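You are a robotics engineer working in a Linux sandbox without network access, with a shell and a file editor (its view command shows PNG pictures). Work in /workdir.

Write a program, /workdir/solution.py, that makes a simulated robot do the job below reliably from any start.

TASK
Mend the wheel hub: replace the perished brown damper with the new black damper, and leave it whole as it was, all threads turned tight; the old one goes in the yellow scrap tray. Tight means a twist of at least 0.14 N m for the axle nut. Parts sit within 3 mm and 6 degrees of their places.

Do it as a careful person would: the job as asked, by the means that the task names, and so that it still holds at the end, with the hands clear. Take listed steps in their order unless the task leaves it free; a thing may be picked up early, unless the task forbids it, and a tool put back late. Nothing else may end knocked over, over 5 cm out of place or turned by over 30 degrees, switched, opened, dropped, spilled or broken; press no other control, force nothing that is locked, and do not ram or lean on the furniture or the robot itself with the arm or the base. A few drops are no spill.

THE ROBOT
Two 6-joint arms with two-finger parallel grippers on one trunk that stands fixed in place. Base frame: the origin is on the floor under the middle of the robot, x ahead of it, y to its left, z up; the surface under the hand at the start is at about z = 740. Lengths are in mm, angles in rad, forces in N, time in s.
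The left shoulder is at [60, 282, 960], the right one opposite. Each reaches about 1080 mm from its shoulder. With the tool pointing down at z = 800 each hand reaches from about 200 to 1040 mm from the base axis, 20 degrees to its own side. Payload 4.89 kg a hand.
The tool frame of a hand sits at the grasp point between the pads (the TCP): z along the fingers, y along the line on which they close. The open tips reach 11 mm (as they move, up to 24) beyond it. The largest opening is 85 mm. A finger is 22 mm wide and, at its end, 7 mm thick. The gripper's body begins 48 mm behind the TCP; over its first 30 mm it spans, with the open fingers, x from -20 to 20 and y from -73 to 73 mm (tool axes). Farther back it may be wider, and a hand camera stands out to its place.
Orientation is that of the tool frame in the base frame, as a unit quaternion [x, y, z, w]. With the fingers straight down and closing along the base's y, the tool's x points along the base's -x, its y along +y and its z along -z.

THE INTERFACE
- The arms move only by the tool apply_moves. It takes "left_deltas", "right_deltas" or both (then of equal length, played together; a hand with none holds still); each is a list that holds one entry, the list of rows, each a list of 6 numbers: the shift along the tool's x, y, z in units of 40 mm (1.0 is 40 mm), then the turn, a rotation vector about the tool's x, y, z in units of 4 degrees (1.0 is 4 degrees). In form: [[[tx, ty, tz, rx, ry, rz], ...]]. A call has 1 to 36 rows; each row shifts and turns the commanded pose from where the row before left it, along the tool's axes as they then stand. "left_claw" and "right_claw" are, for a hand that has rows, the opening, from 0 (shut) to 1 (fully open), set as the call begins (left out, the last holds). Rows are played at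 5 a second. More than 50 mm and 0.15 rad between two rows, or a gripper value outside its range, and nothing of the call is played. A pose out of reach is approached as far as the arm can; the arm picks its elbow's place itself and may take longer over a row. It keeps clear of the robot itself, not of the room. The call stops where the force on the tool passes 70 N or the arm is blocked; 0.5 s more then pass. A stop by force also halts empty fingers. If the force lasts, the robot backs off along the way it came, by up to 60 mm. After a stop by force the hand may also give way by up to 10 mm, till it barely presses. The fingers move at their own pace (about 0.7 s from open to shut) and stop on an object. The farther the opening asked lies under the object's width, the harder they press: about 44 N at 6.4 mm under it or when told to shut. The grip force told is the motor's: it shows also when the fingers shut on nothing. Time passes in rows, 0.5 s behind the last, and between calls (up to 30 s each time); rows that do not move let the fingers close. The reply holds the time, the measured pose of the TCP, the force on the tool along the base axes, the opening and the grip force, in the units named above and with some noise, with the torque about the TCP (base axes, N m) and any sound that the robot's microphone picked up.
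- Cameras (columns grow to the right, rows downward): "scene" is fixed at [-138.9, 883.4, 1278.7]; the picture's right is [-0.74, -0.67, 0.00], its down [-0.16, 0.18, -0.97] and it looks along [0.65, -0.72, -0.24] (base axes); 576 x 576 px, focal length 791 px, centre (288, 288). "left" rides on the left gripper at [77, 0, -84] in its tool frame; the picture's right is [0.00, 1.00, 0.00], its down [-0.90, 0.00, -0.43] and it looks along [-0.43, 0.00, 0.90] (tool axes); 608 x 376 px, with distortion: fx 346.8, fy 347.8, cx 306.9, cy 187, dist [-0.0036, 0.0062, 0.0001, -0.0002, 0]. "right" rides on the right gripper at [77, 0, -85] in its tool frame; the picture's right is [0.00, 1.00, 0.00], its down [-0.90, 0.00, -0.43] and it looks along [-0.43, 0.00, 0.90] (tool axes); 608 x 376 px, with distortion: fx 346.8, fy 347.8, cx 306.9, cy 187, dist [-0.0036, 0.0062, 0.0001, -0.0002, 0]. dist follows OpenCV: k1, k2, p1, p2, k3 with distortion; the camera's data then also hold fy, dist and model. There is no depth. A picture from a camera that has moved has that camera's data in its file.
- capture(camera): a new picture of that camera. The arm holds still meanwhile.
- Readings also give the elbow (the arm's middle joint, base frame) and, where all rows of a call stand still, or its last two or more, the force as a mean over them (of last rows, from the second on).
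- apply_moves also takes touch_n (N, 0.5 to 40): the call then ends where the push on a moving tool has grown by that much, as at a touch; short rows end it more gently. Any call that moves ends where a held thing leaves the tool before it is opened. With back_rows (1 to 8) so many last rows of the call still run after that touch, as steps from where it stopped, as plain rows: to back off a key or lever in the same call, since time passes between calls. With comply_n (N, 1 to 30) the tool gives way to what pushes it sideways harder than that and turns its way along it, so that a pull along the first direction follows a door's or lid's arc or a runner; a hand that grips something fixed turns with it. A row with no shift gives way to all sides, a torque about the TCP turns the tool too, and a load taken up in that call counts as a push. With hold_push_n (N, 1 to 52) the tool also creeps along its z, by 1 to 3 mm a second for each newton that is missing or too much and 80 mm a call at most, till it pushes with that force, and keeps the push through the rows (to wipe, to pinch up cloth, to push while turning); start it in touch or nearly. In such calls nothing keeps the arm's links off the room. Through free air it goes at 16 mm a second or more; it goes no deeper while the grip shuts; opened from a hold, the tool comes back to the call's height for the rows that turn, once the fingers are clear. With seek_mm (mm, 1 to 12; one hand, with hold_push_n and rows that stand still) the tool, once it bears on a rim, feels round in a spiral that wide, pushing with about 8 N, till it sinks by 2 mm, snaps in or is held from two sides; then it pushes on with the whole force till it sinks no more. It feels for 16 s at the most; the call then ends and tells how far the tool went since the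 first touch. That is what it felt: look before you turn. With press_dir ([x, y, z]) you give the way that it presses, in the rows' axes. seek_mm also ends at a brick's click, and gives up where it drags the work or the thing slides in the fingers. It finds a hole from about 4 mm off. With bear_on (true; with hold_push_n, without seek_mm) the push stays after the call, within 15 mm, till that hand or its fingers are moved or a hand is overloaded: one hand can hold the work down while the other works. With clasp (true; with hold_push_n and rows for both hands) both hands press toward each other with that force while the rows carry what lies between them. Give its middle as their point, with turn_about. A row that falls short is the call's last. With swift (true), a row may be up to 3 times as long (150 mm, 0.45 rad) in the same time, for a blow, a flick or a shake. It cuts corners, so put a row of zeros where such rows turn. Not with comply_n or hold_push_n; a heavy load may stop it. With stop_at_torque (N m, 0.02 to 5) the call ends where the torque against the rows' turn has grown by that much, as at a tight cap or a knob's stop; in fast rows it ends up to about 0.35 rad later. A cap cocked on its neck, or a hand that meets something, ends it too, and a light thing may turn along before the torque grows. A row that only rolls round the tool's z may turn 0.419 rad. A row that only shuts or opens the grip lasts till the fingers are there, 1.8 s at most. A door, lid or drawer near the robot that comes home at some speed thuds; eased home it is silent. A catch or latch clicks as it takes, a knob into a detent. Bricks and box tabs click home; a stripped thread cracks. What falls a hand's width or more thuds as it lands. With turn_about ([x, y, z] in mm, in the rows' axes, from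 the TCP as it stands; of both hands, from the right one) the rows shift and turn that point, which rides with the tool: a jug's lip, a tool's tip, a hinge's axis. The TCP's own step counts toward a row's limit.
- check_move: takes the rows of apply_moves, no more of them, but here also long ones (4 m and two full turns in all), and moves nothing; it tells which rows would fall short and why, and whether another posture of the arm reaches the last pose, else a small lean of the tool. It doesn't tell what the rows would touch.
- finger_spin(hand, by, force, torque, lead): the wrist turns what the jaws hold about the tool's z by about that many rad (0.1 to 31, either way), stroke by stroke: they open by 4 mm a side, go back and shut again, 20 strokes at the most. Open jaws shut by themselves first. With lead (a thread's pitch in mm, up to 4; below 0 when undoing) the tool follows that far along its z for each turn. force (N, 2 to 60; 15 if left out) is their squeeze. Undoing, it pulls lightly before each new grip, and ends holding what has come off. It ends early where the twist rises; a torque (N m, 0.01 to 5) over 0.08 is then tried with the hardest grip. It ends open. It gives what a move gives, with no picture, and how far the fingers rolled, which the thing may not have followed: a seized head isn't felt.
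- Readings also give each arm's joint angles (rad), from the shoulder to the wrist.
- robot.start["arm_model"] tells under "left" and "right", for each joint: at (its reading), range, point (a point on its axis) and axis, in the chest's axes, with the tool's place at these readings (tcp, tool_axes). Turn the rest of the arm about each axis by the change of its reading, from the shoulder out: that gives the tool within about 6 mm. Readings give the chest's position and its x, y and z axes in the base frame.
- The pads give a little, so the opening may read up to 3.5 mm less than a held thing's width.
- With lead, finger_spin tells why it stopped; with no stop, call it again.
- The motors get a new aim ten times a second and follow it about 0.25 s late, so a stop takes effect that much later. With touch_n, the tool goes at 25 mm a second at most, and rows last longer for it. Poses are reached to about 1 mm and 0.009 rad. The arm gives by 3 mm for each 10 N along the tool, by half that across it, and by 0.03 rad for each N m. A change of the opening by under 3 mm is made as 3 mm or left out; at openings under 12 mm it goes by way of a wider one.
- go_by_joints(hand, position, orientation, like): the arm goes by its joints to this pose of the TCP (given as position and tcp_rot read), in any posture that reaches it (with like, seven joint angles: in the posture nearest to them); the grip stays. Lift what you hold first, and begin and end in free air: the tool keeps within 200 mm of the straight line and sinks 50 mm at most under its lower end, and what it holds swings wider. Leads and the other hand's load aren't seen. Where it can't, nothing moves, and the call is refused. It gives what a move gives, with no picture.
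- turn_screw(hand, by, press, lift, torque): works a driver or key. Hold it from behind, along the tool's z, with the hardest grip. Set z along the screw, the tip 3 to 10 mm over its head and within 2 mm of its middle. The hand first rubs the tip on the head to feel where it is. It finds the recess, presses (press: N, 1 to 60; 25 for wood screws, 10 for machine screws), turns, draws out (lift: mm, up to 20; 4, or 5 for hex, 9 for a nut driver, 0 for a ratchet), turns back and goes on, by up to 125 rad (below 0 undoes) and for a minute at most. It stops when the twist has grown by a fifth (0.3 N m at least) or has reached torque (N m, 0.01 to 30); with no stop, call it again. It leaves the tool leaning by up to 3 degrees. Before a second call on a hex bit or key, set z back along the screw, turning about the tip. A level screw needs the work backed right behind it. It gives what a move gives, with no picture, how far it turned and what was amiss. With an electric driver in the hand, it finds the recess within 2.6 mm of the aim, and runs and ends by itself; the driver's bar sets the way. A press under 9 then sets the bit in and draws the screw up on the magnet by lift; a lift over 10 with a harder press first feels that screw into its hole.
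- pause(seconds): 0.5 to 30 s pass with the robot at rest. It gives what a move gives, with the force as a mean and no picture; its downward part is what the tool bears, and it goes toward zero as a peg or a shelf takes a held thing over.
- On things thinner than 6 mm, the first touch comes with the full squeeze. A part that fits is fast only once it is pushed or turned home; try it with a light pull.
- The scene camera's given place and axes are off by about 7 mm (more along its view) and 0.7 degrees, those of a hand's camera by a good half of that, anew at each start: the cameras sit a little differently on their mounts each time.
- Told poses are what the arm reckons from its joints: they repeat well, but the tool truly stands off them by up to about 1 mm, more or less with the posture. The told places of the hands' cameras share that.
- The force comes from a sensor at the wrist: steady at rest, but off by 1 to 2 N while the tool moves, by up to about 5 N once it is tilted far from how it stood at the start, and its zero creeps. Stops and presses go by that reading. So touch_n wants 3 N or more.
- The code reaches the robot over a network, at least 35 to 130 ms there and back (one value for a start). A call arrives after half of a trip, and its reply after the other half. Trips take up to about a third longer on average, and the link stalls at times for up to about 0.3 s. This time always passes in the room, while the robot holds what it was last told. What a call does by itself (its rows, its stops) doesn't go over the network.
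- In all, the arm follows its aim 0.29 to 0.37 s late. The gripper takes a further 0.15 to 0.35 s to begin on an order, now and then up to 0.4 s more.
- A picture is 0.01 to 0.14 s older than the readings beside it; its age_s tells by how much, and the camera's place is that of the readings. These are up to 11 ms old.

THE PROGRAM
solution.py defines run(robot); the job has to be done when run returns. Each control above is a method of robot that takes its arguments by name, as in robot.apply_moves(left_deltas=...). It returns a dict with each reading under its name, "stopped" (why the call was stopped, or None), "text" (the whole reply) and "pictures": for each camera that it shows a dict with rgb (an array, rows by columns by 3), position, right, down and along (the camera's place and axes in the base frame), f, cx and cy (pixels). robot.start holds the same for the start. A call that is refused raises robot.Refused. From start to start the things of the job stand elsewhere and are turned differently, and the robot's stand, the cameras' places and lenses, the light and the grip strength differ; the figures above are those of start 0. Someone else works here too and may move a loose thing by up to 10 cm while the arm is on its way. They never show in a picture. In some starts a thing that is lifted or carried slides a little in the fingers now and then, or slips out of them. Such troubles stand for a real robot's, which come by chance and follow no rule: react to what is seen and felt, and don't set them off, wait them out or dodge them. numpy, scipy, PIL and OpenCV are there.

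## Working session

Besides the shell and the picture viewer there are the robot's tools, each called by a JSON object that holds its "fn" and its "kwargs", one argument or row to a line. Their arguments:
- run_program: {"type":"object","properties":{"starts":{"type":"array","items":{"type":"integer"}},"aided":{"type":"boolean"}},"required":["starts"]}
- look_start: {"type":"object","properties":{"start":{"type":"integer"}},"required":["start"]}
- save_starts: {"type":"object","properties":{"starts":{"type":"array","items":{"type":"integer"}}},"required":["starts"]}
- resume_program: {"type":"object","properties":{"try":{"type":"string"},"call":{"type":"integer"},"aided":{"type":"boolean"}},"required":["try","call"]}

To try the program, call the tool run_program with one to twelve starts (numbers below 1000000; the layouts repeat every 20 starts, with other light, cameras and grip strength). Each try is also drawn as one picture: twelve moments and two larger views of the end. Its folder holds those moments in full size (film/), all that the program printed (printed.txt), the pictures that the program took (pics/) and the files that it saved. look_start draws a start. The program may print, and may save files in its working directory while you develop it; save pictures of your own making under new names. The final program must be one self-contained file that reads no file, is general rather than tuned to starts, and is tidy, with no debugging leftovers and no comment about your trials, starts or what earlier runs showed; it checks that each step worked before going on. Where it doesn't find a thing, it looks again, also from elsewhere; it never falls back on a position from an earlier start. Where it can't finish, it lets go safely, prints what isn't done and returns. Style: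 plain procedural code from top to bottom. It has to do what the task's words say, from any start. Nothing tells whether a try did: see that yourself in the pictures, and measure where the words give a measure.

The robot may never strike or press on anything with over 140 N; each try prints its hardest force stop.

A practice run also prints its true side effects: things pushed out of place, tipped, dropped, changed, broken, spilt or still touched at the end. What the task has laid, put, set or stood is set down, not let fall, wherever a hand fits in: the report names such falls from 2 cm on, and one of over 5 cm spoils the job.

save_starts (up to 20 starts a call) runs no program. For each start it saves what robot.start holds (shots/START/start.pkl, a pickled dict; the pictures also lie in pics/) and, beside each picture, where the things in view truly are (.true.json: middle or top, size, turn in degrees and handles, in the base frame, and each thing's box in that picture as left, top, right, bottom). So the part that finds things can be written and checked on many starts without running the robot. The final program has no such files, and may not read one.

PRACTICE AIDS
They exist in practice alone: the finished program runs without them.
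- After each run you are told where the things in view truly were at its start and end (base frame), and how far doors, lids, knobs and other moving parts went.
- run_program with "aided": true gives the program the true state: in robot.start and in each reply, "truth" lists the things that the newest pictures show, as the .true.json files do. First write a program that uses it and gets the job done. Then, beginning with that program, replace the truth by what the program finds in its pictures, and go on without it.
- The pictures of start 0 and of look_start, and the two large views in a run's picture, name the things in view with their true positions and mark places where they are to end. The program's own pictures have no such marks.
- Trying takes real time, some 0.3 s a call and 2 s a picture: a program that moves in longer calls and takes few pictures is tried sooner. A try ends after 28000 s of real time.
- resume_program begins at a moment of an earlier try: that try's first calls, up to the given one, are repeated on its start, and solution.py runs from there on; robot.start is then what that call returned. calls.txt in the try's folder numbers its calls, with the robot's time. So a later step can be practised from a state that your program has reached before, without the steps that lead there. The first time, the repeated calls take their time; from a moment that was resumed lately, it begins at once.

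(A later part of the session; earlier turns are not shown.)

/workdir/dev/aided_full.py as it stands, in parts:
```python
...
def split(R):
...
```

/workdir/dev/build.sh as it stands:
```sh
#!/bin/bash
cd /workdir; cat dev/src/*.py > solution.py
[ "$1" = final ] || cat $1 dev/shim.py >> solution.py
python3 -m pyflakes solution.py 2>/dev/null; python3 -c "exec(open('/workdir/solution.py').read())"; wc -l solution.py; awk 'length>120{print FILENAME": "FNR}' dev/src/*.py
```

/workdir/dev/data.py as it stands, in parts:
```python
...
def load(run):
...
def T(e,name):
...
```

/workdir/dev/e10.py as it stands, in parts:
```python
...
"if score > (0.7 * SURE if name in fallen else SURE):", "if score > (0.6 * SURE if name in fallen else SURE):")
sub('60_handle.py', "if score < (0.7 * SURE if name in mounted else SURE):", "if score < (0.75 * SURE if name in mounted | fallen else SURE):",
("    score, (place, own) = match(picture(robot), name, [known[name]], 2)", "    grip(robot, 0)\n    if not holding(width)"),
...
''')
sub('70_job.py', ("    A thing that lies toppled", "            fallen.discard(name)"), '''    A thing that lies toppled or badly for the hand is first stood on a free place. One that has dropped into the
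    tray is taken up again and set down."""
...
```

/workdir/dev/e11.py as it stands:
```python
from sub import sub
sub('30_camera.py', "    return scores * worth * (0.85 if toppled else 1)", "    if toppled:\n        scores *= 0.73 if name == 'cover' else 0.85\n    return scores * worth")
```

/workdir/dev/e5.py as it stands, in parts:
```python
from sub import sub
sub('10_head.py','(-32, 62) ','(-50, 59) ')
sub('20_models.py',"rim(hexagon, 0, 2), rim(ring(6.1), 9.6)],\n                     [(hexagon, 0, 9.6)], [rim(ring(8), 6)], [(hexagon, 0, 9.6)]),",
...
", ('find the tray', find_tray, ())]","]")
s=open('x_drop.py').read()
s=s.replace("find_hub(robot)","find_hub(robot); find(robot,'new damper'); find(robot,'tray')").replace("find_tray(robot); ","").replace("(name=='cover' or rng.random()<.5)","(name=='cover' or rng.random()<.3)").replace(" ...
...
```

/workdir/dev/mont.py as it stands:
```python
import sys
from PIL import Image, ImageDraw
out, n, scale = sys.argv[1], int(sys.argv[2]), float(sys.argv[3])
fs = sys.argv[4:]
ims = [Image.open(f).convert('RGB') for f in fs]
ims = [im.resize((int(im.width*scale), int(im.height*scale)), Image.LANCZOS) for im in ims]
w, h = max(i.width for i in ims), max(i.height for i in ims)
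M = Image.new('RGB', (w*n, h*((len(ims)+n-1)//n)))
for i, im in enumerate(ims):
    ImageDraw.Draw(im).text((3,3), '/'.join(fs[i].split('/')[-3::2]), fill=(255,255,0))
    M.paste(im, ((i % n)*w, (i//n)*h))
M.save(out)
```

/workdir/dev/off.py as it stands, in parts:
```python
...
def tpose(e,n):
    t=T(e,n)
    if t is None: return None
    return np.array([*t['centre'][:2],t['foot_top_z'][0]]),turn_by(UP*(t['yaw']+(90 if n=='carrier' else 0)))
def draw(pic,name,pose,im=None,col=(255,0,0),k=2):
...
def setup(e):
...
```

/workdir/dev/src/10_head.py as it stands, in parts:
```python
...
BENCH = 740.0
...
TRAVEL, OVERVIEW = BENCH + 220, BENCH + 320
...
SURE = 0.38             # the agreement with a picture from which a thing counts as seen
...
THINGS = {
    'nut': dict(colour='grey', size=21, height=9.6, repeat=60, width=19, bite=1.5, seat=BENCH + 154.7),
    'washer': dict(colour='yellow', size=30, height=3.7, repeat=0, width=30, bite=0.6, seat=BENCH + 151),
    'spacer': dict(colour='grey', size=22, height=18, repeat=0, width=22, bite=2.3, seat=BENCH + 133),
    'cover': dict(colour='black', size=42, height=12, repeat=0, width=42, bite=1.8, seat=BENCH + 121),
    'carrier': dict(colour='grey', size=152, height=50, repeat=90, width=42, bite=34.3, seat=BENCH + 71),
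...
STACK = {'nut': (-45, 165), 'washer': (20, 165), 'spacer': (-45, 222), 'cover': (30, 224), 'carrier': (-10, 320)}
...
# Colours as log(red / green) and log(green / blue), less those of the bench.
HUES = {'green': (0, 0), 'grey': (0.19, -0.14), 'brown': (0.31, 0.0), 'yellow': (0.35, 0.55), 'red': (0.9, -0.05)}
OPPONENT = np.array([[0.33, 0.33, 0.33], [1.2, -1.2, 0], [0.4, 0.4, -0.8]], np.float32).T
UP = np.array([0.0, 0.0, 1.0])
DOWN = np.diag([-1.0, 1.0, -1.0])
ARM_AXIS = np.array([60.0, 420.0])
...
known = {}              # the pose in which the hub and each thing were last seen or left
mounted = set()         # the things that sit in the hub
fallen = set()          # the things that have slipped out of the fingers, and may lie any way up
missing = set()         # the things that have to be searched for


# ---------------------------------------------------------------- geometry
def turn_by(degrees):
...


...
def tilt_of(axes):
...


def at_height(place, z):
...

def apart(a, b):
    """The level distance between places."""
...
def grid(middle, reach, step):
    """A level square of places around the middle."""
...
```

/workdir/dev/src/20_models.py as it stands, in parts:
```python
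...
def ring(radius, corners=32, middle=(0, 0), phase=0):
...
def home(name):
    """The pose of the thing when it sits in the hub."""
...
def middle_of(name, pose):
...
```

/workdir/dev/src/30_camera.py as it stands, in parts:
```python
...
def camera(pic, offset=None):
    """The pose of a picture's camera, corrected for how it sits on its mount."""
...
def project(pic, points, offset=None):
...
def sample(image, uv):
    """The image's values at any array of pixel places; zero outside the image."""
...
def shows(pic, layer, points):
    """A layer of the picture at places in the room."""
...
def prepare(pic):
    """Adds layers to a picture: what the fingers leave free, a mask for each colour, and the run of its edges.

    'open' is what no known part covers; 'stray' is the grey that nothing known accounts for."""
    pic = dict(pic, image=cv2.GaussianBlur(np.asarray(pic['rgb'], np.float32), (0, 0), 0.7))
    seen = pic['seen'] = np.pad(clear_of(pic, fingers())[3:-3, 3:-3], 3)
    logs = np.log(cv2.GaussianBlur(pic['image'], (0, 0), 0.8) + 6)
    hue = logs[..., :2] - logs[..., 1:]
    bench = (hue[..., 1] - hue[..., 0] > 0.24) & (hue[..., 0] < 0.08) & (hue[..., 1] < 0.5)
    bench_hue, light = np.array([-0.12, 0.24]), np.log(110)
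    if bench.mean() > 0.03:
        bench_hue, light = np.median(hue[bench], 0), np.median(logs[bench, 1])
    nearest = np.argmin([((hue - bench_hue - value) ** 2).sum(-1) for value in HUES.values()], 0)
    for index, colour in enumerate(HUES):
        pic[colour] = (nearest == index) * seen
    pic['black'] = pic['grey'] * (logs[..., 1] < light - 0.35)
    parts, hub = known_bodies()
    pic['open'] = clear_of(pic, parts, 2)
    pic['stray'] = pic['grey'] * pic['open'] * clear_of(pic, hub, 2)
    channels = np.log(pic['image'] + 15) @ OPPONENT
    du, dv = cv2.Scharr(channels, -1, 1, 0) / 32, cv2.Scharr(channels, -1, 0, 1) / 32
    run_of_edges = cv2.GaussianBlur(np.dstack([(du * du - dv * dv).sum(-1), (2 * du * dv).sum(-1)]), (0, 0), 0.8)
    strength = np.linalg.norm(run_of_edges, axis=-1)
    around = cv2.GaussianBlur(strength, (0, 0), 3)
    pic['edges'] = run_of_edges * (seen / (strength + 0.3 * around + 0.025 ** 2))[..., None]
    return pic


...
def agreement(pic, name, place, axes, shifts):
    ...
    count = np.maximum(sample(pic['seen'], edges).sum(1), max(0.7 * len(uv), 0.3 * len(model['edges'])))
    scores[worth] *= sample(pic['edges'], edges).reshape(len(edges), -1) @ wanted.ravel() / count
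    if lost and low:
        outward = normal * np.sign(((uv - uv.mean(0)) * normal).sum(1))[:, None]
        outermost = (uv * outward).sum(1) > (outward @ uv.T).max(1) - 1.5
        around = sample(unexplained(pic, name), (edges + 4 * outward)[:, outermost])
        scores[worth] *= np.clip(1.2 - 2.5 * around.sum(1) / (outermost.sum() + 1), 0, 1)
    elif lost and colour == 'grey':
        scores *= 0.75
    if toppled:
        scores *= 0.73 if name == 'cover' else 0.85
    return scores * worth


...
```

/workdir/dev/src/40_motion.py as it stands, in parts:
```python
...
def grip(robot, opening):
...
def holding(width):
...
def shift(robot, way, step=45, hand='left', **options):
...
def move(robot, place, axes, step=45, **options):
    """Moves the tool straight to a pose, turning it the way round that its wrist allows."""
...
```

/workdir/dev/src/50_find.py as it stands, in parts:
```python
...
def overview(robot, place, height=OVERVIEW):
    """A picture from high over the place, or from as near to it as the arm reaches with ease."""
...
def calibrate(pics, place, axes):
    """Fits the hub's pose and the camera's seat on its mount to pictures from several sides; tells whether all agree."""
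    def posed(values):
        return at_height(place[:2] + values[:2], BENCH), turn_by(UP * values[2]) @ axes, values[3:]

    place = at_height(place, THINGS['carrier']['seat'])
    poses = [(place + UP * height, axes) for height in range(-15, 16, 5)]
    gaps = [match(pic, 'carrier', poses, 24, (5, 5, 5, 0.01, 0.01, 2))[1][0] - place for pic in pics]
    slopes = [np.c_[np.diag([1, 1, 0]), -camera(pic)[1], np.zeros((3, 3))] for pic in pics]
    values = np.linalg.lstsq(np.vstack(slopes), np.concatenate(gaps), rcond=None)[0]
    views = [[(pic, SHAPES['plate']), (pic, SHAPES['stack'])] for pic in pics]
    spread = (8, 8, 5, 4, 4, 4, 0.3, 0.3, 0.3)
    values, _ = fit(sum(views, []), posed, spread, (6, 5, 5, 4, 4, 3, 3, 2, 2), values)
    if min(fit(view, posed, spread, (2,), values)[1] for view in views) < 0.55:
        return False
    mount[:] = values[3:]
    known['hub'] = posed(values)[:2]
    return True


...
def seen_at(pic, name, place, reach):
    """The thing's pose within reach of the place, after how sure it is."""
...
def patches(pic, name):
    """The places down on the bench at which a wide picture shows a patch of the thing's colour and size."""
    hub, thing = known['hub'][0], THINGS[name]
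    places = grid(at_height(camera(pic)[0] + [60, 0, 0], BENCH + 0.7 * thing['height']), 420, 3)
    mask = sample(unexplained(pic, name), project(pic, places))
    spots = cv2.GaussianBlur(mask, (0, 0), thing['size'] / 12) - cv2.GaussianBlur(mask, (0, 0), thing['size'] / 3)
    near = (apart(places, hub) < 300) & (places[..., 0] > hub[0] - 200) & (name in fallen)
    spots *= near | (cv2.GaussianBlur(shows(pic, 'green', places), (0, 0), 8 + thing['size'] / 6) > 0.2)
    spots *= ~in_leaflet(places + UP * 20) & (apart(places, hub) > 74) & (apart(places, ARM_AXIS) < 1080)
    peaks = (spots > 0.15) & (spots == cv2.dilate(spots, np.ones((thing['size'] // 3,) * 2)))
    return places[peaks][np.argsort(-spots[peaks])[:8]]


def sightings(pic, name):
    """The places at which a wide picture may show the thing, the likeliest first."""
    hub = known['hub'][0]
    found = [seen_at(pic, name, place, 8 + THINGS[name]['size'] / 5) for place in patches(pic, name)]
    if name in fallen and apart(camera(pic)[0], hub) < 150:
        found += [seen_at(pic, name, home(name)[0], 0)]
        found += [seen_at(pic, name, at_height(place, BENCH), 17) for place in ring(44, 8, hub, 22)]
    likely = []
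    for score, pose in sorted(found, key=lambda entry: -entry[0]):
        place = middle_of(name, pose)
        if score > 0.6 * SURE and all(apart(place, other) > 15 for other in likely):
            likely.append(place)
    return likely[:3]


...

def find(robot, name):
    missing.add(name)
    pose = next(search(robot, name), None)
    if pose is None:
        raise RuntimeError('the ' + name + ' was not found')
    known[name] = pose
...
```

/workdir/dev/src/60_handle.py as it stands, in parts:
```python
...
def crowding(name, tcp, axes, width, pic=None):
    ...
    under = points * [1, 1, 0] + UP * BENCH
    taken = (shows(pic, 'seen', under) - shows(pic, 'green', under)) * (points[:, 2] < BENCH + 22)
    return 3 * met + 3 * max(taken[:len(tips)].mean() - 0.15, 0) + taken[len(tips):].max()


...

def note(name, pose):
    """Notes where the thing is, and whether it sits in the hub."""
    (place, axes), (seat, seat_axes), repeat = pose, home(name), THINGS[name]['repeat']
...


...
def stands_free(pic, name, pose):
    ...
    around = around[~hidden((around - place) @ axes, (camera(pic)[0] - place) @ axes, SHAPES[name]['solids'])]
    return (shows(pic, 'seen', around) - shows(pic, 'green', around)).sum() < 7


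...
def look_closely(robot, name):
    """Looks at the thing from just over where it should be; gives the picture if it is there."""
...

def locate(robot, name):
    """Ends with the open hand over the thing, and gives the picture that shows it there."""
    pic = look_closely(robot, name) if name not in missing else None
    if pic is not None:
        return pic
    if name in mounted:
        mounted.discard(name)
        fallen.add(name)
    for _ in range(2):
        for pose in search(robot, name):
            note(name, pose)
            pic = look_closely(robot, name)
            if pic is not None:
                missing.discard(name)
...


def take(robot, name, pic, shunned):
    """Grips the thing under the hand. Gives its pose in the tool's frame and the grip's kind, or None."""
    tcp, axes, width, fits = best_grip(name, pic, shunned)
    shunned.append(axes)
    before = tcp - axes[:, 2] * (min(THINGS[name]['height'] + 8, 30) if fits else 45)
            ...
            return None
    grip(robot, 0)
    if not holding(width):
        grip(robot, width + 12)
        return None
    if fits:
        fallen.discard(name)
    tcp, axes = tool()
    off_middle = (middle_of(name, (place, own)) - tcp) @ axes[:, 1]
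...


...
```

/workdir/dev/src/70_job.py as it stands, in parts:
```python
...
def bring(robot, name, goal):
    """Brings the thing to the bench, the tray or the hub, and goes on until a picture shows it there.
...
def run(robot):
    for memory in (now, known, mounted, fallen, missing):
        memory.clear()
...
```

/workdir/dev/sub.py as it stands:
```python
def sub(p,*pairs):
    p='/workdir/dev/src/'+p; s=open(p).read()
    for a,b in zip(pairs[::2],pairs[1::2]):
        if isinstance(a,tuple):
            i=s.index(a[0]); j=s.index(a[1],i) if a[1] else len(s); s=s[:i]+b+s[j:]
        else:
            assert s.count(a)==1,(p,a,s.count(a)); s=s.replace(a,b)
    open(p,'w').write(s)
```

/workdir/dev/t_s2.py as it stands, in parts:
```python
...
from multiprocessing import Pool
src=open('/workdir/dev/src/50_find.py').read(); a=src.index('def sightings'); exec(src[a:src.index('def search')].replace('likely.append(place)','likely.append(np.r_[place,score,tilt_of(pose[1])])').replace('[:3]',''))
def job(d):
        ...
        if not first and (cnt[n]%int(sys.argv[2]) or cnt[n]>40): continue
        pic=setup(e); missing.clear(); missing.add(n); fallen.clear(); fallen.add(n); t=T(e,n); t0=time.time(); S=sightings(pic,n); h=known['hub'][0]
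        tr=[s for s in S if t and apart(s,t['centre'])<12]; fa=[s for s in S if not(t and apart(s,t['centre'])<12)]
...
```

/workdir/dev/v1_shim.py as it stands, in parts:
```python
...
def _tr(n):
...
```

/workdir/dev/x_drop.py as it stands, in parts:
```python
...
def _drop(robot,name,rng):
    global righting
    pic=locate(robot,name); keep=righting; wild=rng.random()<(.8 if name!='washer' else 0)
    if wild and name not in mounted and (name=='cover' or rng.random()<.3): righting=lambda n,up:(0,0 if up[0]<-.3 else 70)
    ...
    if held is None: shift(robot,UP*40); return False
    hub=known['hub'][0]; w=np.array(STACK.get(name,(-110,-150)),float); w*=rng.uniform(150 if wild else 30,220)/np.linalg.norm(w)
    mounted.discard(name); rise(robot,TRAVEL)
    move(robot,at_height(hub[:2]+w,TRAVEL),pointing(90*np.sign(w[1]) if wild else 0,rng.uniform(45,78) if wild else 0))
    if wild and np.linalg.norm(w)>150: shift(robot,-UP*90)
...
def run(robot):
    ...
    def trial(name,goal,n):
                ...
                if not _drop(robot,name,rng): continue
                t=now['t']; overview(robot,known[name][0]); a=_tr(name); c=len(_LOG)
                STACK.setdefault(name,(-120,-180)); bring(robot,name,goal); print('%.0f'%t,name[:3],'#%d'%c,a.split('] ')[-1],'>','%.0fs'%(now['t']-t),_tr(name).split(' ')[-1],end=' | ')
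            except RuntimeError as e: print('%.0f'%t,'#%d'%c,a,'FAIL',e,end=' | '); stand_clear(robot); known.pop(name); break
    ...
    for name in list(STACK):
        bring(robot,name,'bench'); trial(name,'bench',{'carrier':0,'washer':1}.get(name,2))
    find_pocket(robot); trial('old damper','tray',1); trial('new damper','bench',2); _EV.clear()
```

View /tmp/m.png

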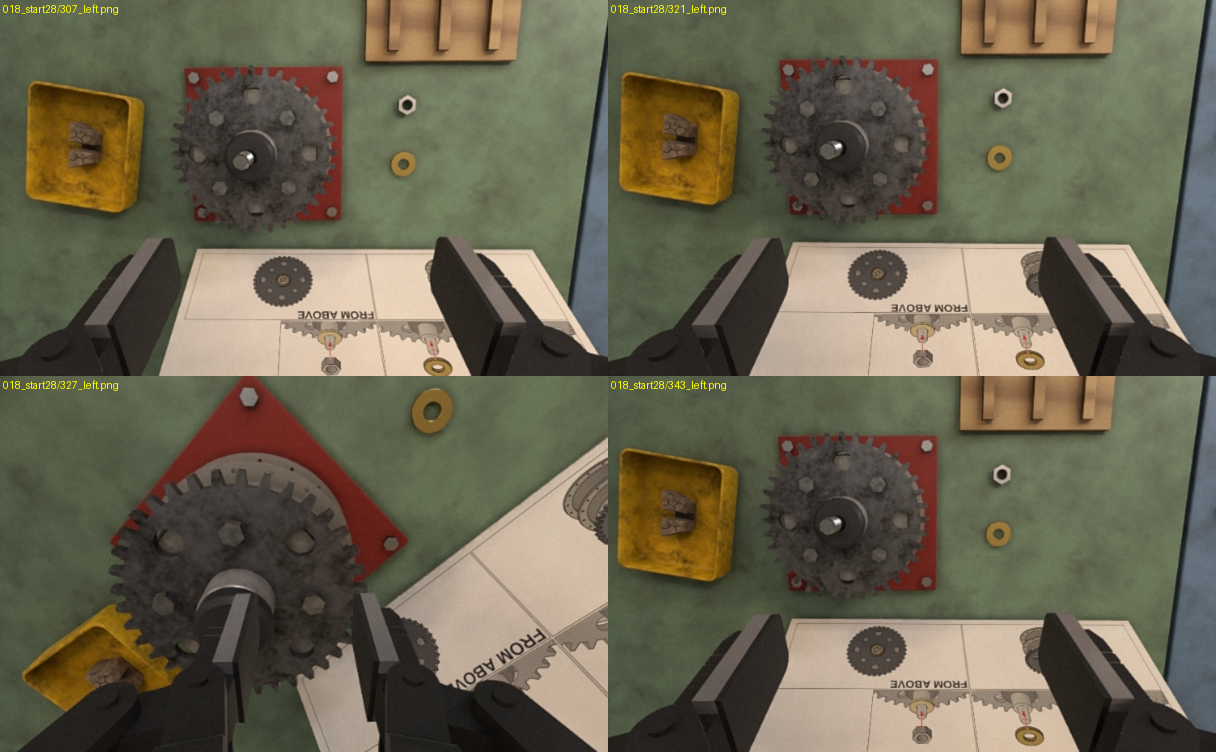

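```bash
cd /workdir; python3 dev/mont.py /tmp/m.png 3 0.7 runs/018_start28/pics/000_scene.png runs/018_start34/pics/000_scene.png runs/018_start38/pics/000_scene.png; cat > dev/t_blue.py <<'E'
exec(open('/workdir/dev/off.py').read())
for d in sorted(glob.glob('/workdir/runs/018_*')):
    e=[e for e in load(d) if 'free_spot' in e['tag'] and e['name']=='carrier'][0]; pic=setup(e); h=known['hub'][0]
    logs = np.log(cv2.GaussianBlur(pic['image'], (0, 0), 0.8) + 6); hue = logs[..., :2] - logs[..., 1:]
    g=np.median(hue[pic['green']>0],0); b=sample(hue,project(pic,grid(h+[-60,480,0],40,4))).reshape(-1,2)
    ys=np.arange(380,430); l=sample(logs[...,1].copy(),project(pic,h+np.c_[0*ys-60,ys,0*ys]))
    print(d[-2:],np.median(b,0)-g,b.std(0),ys[l<l[0]-.5][[0,-1]],end=' | ')
E
python3 dev/t_blue.py
```

```text
28 [-0.01 -0.33] [0.01 0.01] [391 395] | 34 [-0.01 -0.33] [0.01 0.01] [390 395] | 35 [-0.01 -0.34] [0.01 0.01] [392 395] | 36 [-0.01 -0.33] [0.01 0.01] [391 395] | 37 [-0.   -0.33] [0.01 0.01] [392 396] | 38 [-0.01 -0.34] [0.01 0.01] [391 395] | 39 [-0.04 -0.36] [0.01 0.01] [391 396] | 40 [-0.02 -0.33] [0.01 0.01] [391 395] | 41 [-0.02 -0.36] [0.01 0.01] [392 397] | 42 [-0.01 -0.34] [0.01 0.01] [391 396] | 43 [-0.01 -0.34] [0.01 0.01] [391 395] | 45 [-0.02 -0.34] [0.01 0.01] [392 396] | 
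```

View /tmp/m.png

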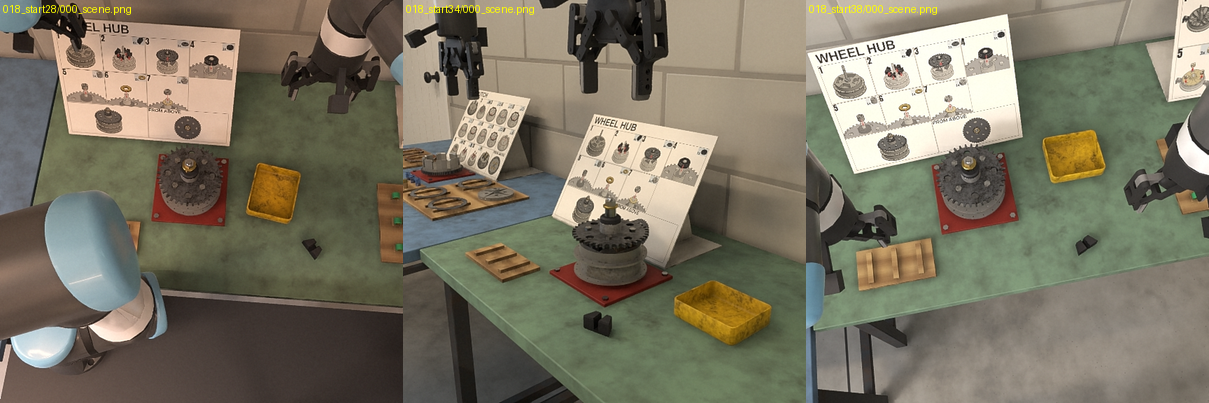

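```bash
cd /workdir/dev; cat > e12.py <<'E'
from sub import sub
sub('10_head.py', "HUES = {'green': (0, 0), 'grey': (0.19, -0.14), 'brown': (0.31, 0.0), 'yellow': (0.35, 0.55), 'red': (0.9, -0.05)}",
"HUES = {'green': (0, 0), 'blue': (-0.1, -0.42), 'grey': (0.19, -0.14), 'brown': (0.31, 0.0), 'yellow': (0.35, 0.55),\n        'red': (0.9, -0.05)}",
"missing = set()         # the things that have to be searched for\n",
"missing = set()         # the things that have to be searched for\nletdowns = []           # the places at which a lost thing seemed to lie but did not\n")
sub('30_camera.py', "    pic['black'] = pic['grey']", "    pic['bare'] = pic['green'] + pic['blue']\n    pic['black'] = pic['grey']",
"        scores *= 0.75\n", "        scores *= 0.7\n")
sub('50_find.py', "cv2.GaussianBlur(shows(pic, 'green', places), (0, 0), 8", "cv2.GaussianBlur(shows(pic, 'bare', places), (0, 0), 8",
"(apart(places, hub) > 74) & (apart(places, ARM_AXIS) < 1080)", "(abs(apart(places, hub) - 387) < 313) & (apart(places, ARM_AXIS) < 1080)",
'''    """Fits the hub's pose and the camera's seat on its mount to pictures from several sides; tells whether all agree."""''',
'''    """Fits the hub's pose and the camera's seat on its mount to views from several sides; tells whether all agree."""''',
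("def sightings", "def find(robot"), '''def doubts(place):
    """How often a thing has been sought in vain at this place."""
    return sum(apart(place, other) < 16 for other in letdowns)


def sightings(pic, name, patience):
    """The places at which a wide picture may show the thing, the likeliest first.

    The hub's own holes and teeth look like small parts, so a faint likeness counts there only with some patience."""
    hub = known['hub'][0]
    found = [seen_at(pic, name, place, 8 + THINGS[name]['size'] / 5) for place in patches(pic, name)]
    if name in fallen and apart(camera(pic)[0], hub) < 150:
        found += [seen_at(pic, name, home(name)[0], 0)]
        on_top = [seen_at(pic, name, at_height(place, BENCH), 17) for place in ring(44, 8, hub, 22)]
        found += [(score, pose) for score, pose in on_top if score > SURE or patience]
    likely = []
    for score, pose in sorted(found, key=lambda entry: -entry[0]):
        place = middle_of(name, pose)
        if score > 0.6 * SURE and doubts(place) <= patience and all(apart(place, other) > 15 for other in likely):
            likely.append(place)
    return likely[:3]


def search(robot, name, patience=0):
    """Looks over the bench from one place after another; yields each pose of the thing that a second view bears out."""
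    hub = known['hub'][0]
    offsets = ((-70, -170), (-40, 200), (-170, 0), (60, -300), (-170, -330), (-150, 330), (40, 20), (-40, -480),
               (-40, 500))
    places = [hub + at_height(offset, 0) for offset in offsets]
    if name in known:
        places = sorted([known[name][0]] + places, key=lambda place: apart(place, known[name][0]))
    for over in places:
        pic = overview(robot, over)
        for place in sightings(pic, name, patience):
            aside = 60 if place[1] > hub[1] else -60
            score, pose = seen_at(overview(robot, place + [0, aside, 0]), name, place, 6 + THINGS[name]['size'] / 6)
            if score > (0.6 * SURE if name in fallen else SURE):
                yield pose
                letdowns.append(place)


''')
sub('60_handle.py', "(shows(pic, 'seen', under) - shows(pic, 'green', under))", "(shows(pic, 'seen', under) - shows(pic, 'bare', under))",
"shows(pic, 'green', around)", "shows(pic, 'bare', around)",
("def locate", "            note(name, pose)\n            pic = look"), '''def locate(robot, name):
    """Ends with the open hand over the thing, and gives the picture that shows it there."""
    doubted = name in fallen and doubts(middle_of(name, known[name])) > 1
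    pic = None if name in missing or doubted else look_closely(robot, name)
    if pic is not None:
        return pic
    if name in mounted:
        mounted.discard(name)
        fallen.add(name)
    missing.add(name)
    for patience in (0, 1, 4):
        for pose in search(robot, name, patience):
''',
"    grip(robot, 0)\n    if not holding(width):\n", '''    if name == 'washer' and tilt_of(axes @ DOWN) < 3:
        shift(robot, -UP * (1.8 if name in mounted else 5), 0.6, touch_n=4)
    grip(robot, 0)
    if not holding(width):
        letdowns.append(middle_of(name, known[name]))
''', "    if fits:\n        fallen.discard(name)\n", "    letdowns.clear()\n    if fits:\n        fallen.discard(name)\n",
'''    """Grips the thing under the hand. Gives its pose in the tool's frame and the grip's kind, or None."""''',
'''    """Grips the thing under the hand. Gives its pose in the tool's frame and the grip's kind, or None.

    The washer is so thin that the finger tips first feel their way down to its foot."""''')
E
python3 e12.py; sed -i 's/(abs(apart(places, hub) - 387) < 313) \& (apart(places, ARM_AXIS) < 1080)/(apart(places, ARM_AXIS) < 1080)\n    spots *= (apart(places, hub) > 74) \& (apart(places, hub) < 700)/' src/50_find.py; sed -i 's/S=sightings(pic,n)/S=sightings(pic,n,0)/' t_s2.py; ./build.sh; cat t_reg.py | head -30; python3 t_reg.py '018' | cut -c1-200;  python3 t_find.py 018 | grep -o 'T0.[0-9]* F0.[0-9]*' | sort | awk 'NR<6'; python3 t_cal.py 018 | cut -c1-50 | paste - -
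```

```text
1302 solution.py
# regression of close looks on logged runs: scores, errors, and what happens if the thing counts as fallen
exec(open('/workdir/dev/off.py').read())
from multiprocessing import Pool
def job(d):
    out=[]
    for e in load(d):
        n=e['name']
        if not e['tag'].split()[0].endswith(('look_closely','check_grip')): continue
        if len(sys.argv)>2 and n not in sys.argv[2:]: continue
        t=T(e,n)
        if t is None or 4<t['tilt']<176: continue
        pic=setup(e); tp=tpose(e,n)
        if 'check_grip' in e['tag']:
            s,p=match(pic,n,[(tp[0]-UP*g,tp[1]*[1,e['w']/52 if 'damper' in n else 1,1]) for g in (0,3,6)],6,(3,3,3,1,1,5)); out.append((n,'hand',np.r_[s,(p[0]-tp[0])@e['R'],0,0,0],d)); continue
        if apart(tp[0],known[n][0])>14: continue
        fallen.clear(); r=4 if n in mounted else 14
        s,p=seen_at(pic,n,middle_of(n,known[n]),r); fallen.add(n)
        s2,p2=seen_at(pic,n,middle_of(n,known[n]),r); s3=perched(pic,n,p2)[0] if apart(p[0],known['hub'][0])>8 else s2
        out.append((n,'hub' if n in mounted else 'bench',np.r_[s,p[0]-tp[0],s2-s,tilt_of(p2[1]),s3-s2],d))
    return out
if __name__=='__main__':
    cv2.setNumThreads(1)
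    R=sum(Pool(4).map(job,sorted(glob.glob('/workdir/runs/%s_*'%sys.argv[1]))),[])
    for k in sorted({r[:2] for r in R}):
        A=np.array([r[2] for r in R if r[:2]==k]); print('%-17s'%' '.join(k),len(A),'s %.2f..%.2f'%(A[:,0].min(),A[:,0].max()),'e',A[:,1:4].mean(0).round(1),abs(A[:,1:4]).max(0).round(1),'topp',(A[:,5]>10).sum(),'perch+%.2f'%A[:,6].max())
carrier bench     24 s 0.61..0.67 e [-0.1 -0.   0. ] [1.4 1.5 0. ] topp 0 perch+-0.00
carrier hand      12 s 0.60..0.65 e [-0.  -0.1 -0.4] [1.7 1.  1.1] topp 0 perch+0.00
carrier hub       26 s 0.58..0.65 e [-0.4 -0.2  0. ] [1.8 1.6 0. ] topp 0 perch+0.00
cover bench       24 s 0.68..0.75 e [-0.4 -0.2  0. ] [2.1 1.2 0. ] topp 0 perch+-0.00
cover hand        12 s 0.58..0.67 e [ 0.1 -0.2  0.1] [1.3 1.2 0.9] topp 0 perch+0.00
cover hub         24 s 0.48..0.66 e [-0.3 -0.2 -0. ] [1.9 1.5 0. ] topp 0 perch+0.00
new damper bench  17 s 0.58..0.73 e [-0.4 -0.   0. ] [1.6 1.8 0. ] topp 0 perch+-0.00
new damper hand   12 s 0.55..0.67 e [ 0.7  0.4 -0.3] [1.8 2.5 1.4] topp 0 perch+0.00
new damper hub    12 s 0.55..0.65 e [-0.2 -0.4  0. ] [1.5 1.3 0. ] topp 0 perch+0.02
nut bench         22 s 0.60..0.69 e [-0.3 -0.2  0. ] [1.9 1.5 0. ] topp 0 perch+-0.00
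nut hand          10 s 0.42..0.67 e [-0.5 -0.2  1. ] [2.1 1.4 1.8] topp 0 perch+0.00
nut hub           32 s 0.59..0.79 e [-0.3 -0.2 -0.1] [1.9 1.2 0.5] topp 0 perch+0.00
old damper bench  12 s 0.54..0.70 e [-0.4 -0.1  0. ] [1.4 1.5 0. ] topp 0 perch+0.00
old damper hub    12 s 0.57..0.65 e [-0.5 -0.3  0. ] [2.  1.1 0. ] topp 0 perch+-0.57
spacer bench      24 s 0.61..0.75 e [-0.6 -0.1 -0. ] [2.2 1.7 0. ] topp 0 perch+-0.00
spacer hand       11 s 0.51..0.67 e [ 0.2 -0.1  0.2] [1.5 1.4 1. ] topp 0 perch+0.00
spacer hub        24 s 0.64..0.73 e [-0.4 -0.2  0. ] [1.8 1.5 0. ] topp 0 perch+0.00
washer bench      40 s 0.81..0.84 e [-0.8  0.1 -0. ] [2.5 1.4 0. ] topp 0 perch+-0.81
washer hand       10 s 0.68..0.76 e [-0.2 -0.1  0.6] [1.5 1.3 1.9] topp 0 perch+0.00
washer hub        26 s 0.77..0.85 e [-0.3 -0.2  0. ] [1.6 1.2 0. ] topp 0 perch+0.00
T0.40 F0.21
T0.44 F0.16
T0.48 F0.00
T0.50 F0.12
T0.53 F0.15
018_start28 n6 0.54 True err[-0.28 -0.29] y0.1 mou	018_start34 n6 0.45 True err[-1.24 -0.57] y0.1 mou
018_start35 n6 0.48 True err[-1.08  0.65] y-0.4 mo	018_start36 n6 0.45 True err[-0.16 -0.65] y-0.0 mo
018_start37 n6 0.51 True err[0.79 1.12] y-0.1 moun	018_start38 n6 0.39 True err[-1.58 -0.21] y-0.1 mo
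018_start39 n6 0.53 True err[ 0.66 -0.6 ] y-0.3 mo	018_start40 n6 0.44 True err[-0.9   0.36] y0.1 mou
018_start41 n6 0.53 True err[0.72 0.88] y-0.1 moun	018_start42 n6 0.56 True err[ 0.1  -0.91] y0.0 mou
018_start43 n6 0.50 True err[-0.05 -0.84] y-0.1 mo	018_start45 n6 0.54 True err[-0.41 -0.51] y-0.2 mo
```

```bash
cd /workdir/dev; cat > e13.py <<'E'
from sub import sub
sub('50_find.py', ("            aside = 60 if", "                yield pose"), '''            aside = turn_by(UP * 70 * patience) @ [0, 60 if place[1] > hub[1] else -60, 0]
            score, pose = seen_at(overview(robot, place + aside), name, place, 6 + THINGS[name]['size'] / 6)
            if score > SURE * (0.6 if name in fallen else 0.85):
''', ("    pose = next(search(robot, name), None)", None), '''    for patience in (0, 1):
        for pose in search(robot, name, patience):
            known[name] = pose
            missing.discard(name)
            return
    raise RuntimeError('the ' + name + ' was not found')


''')
sub('70_job.py', "(now, known, mounted, fallen, missing)", "(now, known, mounted, fallen, missing, letdowns)")
E
python3 e13.py; cat > t_mv.py <<'E'
# wide search for things on the bench, as if they had been moved
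exec(open('/workdir/dev/off.py').read())
from multiprocessing import Pool
def job(d):
    out=[]
    L=[e for e in load(d) if 'overview' in e['tag'] and 'hub' in e['known']]
    for n in STACK:
        k=0
        for e in L[::-1]:
            t=T(e,n)
            if t is None or t['foot_top_z'][0]>745 or 5<t['tilt']<175 or k>=3: continue
            missing.clear(); missing.add(n); pic=setup(e); fallen.clear(); r=THINGS[n]['size']/2.6
            if shows(pic,'seen',np.array(t['centre'])+np.array([[0,0,0],[r,r,0],[-r,-r,0],[r,-r,0],[-r,r,0]])).mean()<.9: continue
            k+=1; t0=time.time()
            F=[seen_at(pic,n,p,8+THINGS[n]['size']/5) for p in patches(pic,n)]
            tr=[s for s,p in F if apart(middle_of(n,p),t['centre'])<8]; fa=[s for s,p in F if apart(middle_of(n,p),t['centre'])>25]
            out.append((n,max(tr+[0]),max(fa+[0]),time.time()-t0))
    return out
if __name__=='__main__':
    cv2.setNumThreads(1); R=sum(Pool(2).map(job,sorted(glob.glob('/workdir/runs/%s_*'%sys.argv[1]))),[])
    for n in STACK:
        A=np.array([r[1:] for r in R if r[0]==n]); print(n,len(A),'T',np.sort(A[:,0])[:6],'F',np.sort(A[:,1])[-3:],A[:,2].max().round(1))
E
python3 t_mv.py '01[78]'
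```

```text
nut 39 T [0.   0.41 0.41 0.43 0.46 0.48] F [0.24 0.3  0.32] 0.5
washer 45 T [0.73 0.75 0.77 0.78 0.78 0.78] F [0.19 0.24 0.4 ] 0.2
spacer 34 T [0.   0.   0.5  0.53 0.55 0.55] F [0.21 0.22 0.27] 0.2
cover 23 T [0.   0.7  0.7  0.71 0.71 0.72] F [0.25 0.25 0.26] 0.2
carrier 6 T [0.46 0.49 0.5  0.55 0.58 0.59] F [0.05 0.05 0.05] 5.8
```

```bash
cd /workdir/dev; python3 - <<'E'
s=open('x_drop.py').read()
s=s.replace("(.8 if name!='washer' else 0)","(.5 if name=='nut' else 0)").replace("rng.uniform(150 if wild else 30,220)","(rng.uniform(150,220) if wild else rng.uniform(12,120))")
s=s.replace("{'carrier':0,'washer':1}.get(name,2)","{'carrier':0,'washer':2,'cover':2}.get(name,4)").replace("trial('old damper','tray',1); trial('new damper','bench',2); ","")
s=s.replace("move(robot,at_height(hub[:2]+w,TRAVEL)","move(robot,at_height(hub[:2]+w,TRAVEL-7*(not wild))")
s=s.replace("a=_tr(name); c=len(_LOG)","a=_tr(name); c=len(_LOG); a='r%.0f '%np.linalg.norm(w)+' '.join(a.split(' ')[-3::2])")
s=s.replace("STACK.setdefault(name,(-120,-180)); bring(robot,name,goal)","bring(robot,name,goal)").replace("a.split('] ')[-1]","a")
open('x_drop.py','w').write(s)
E
./build.sh dev/x_drop.py
```

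```text
1333 solution.py
```

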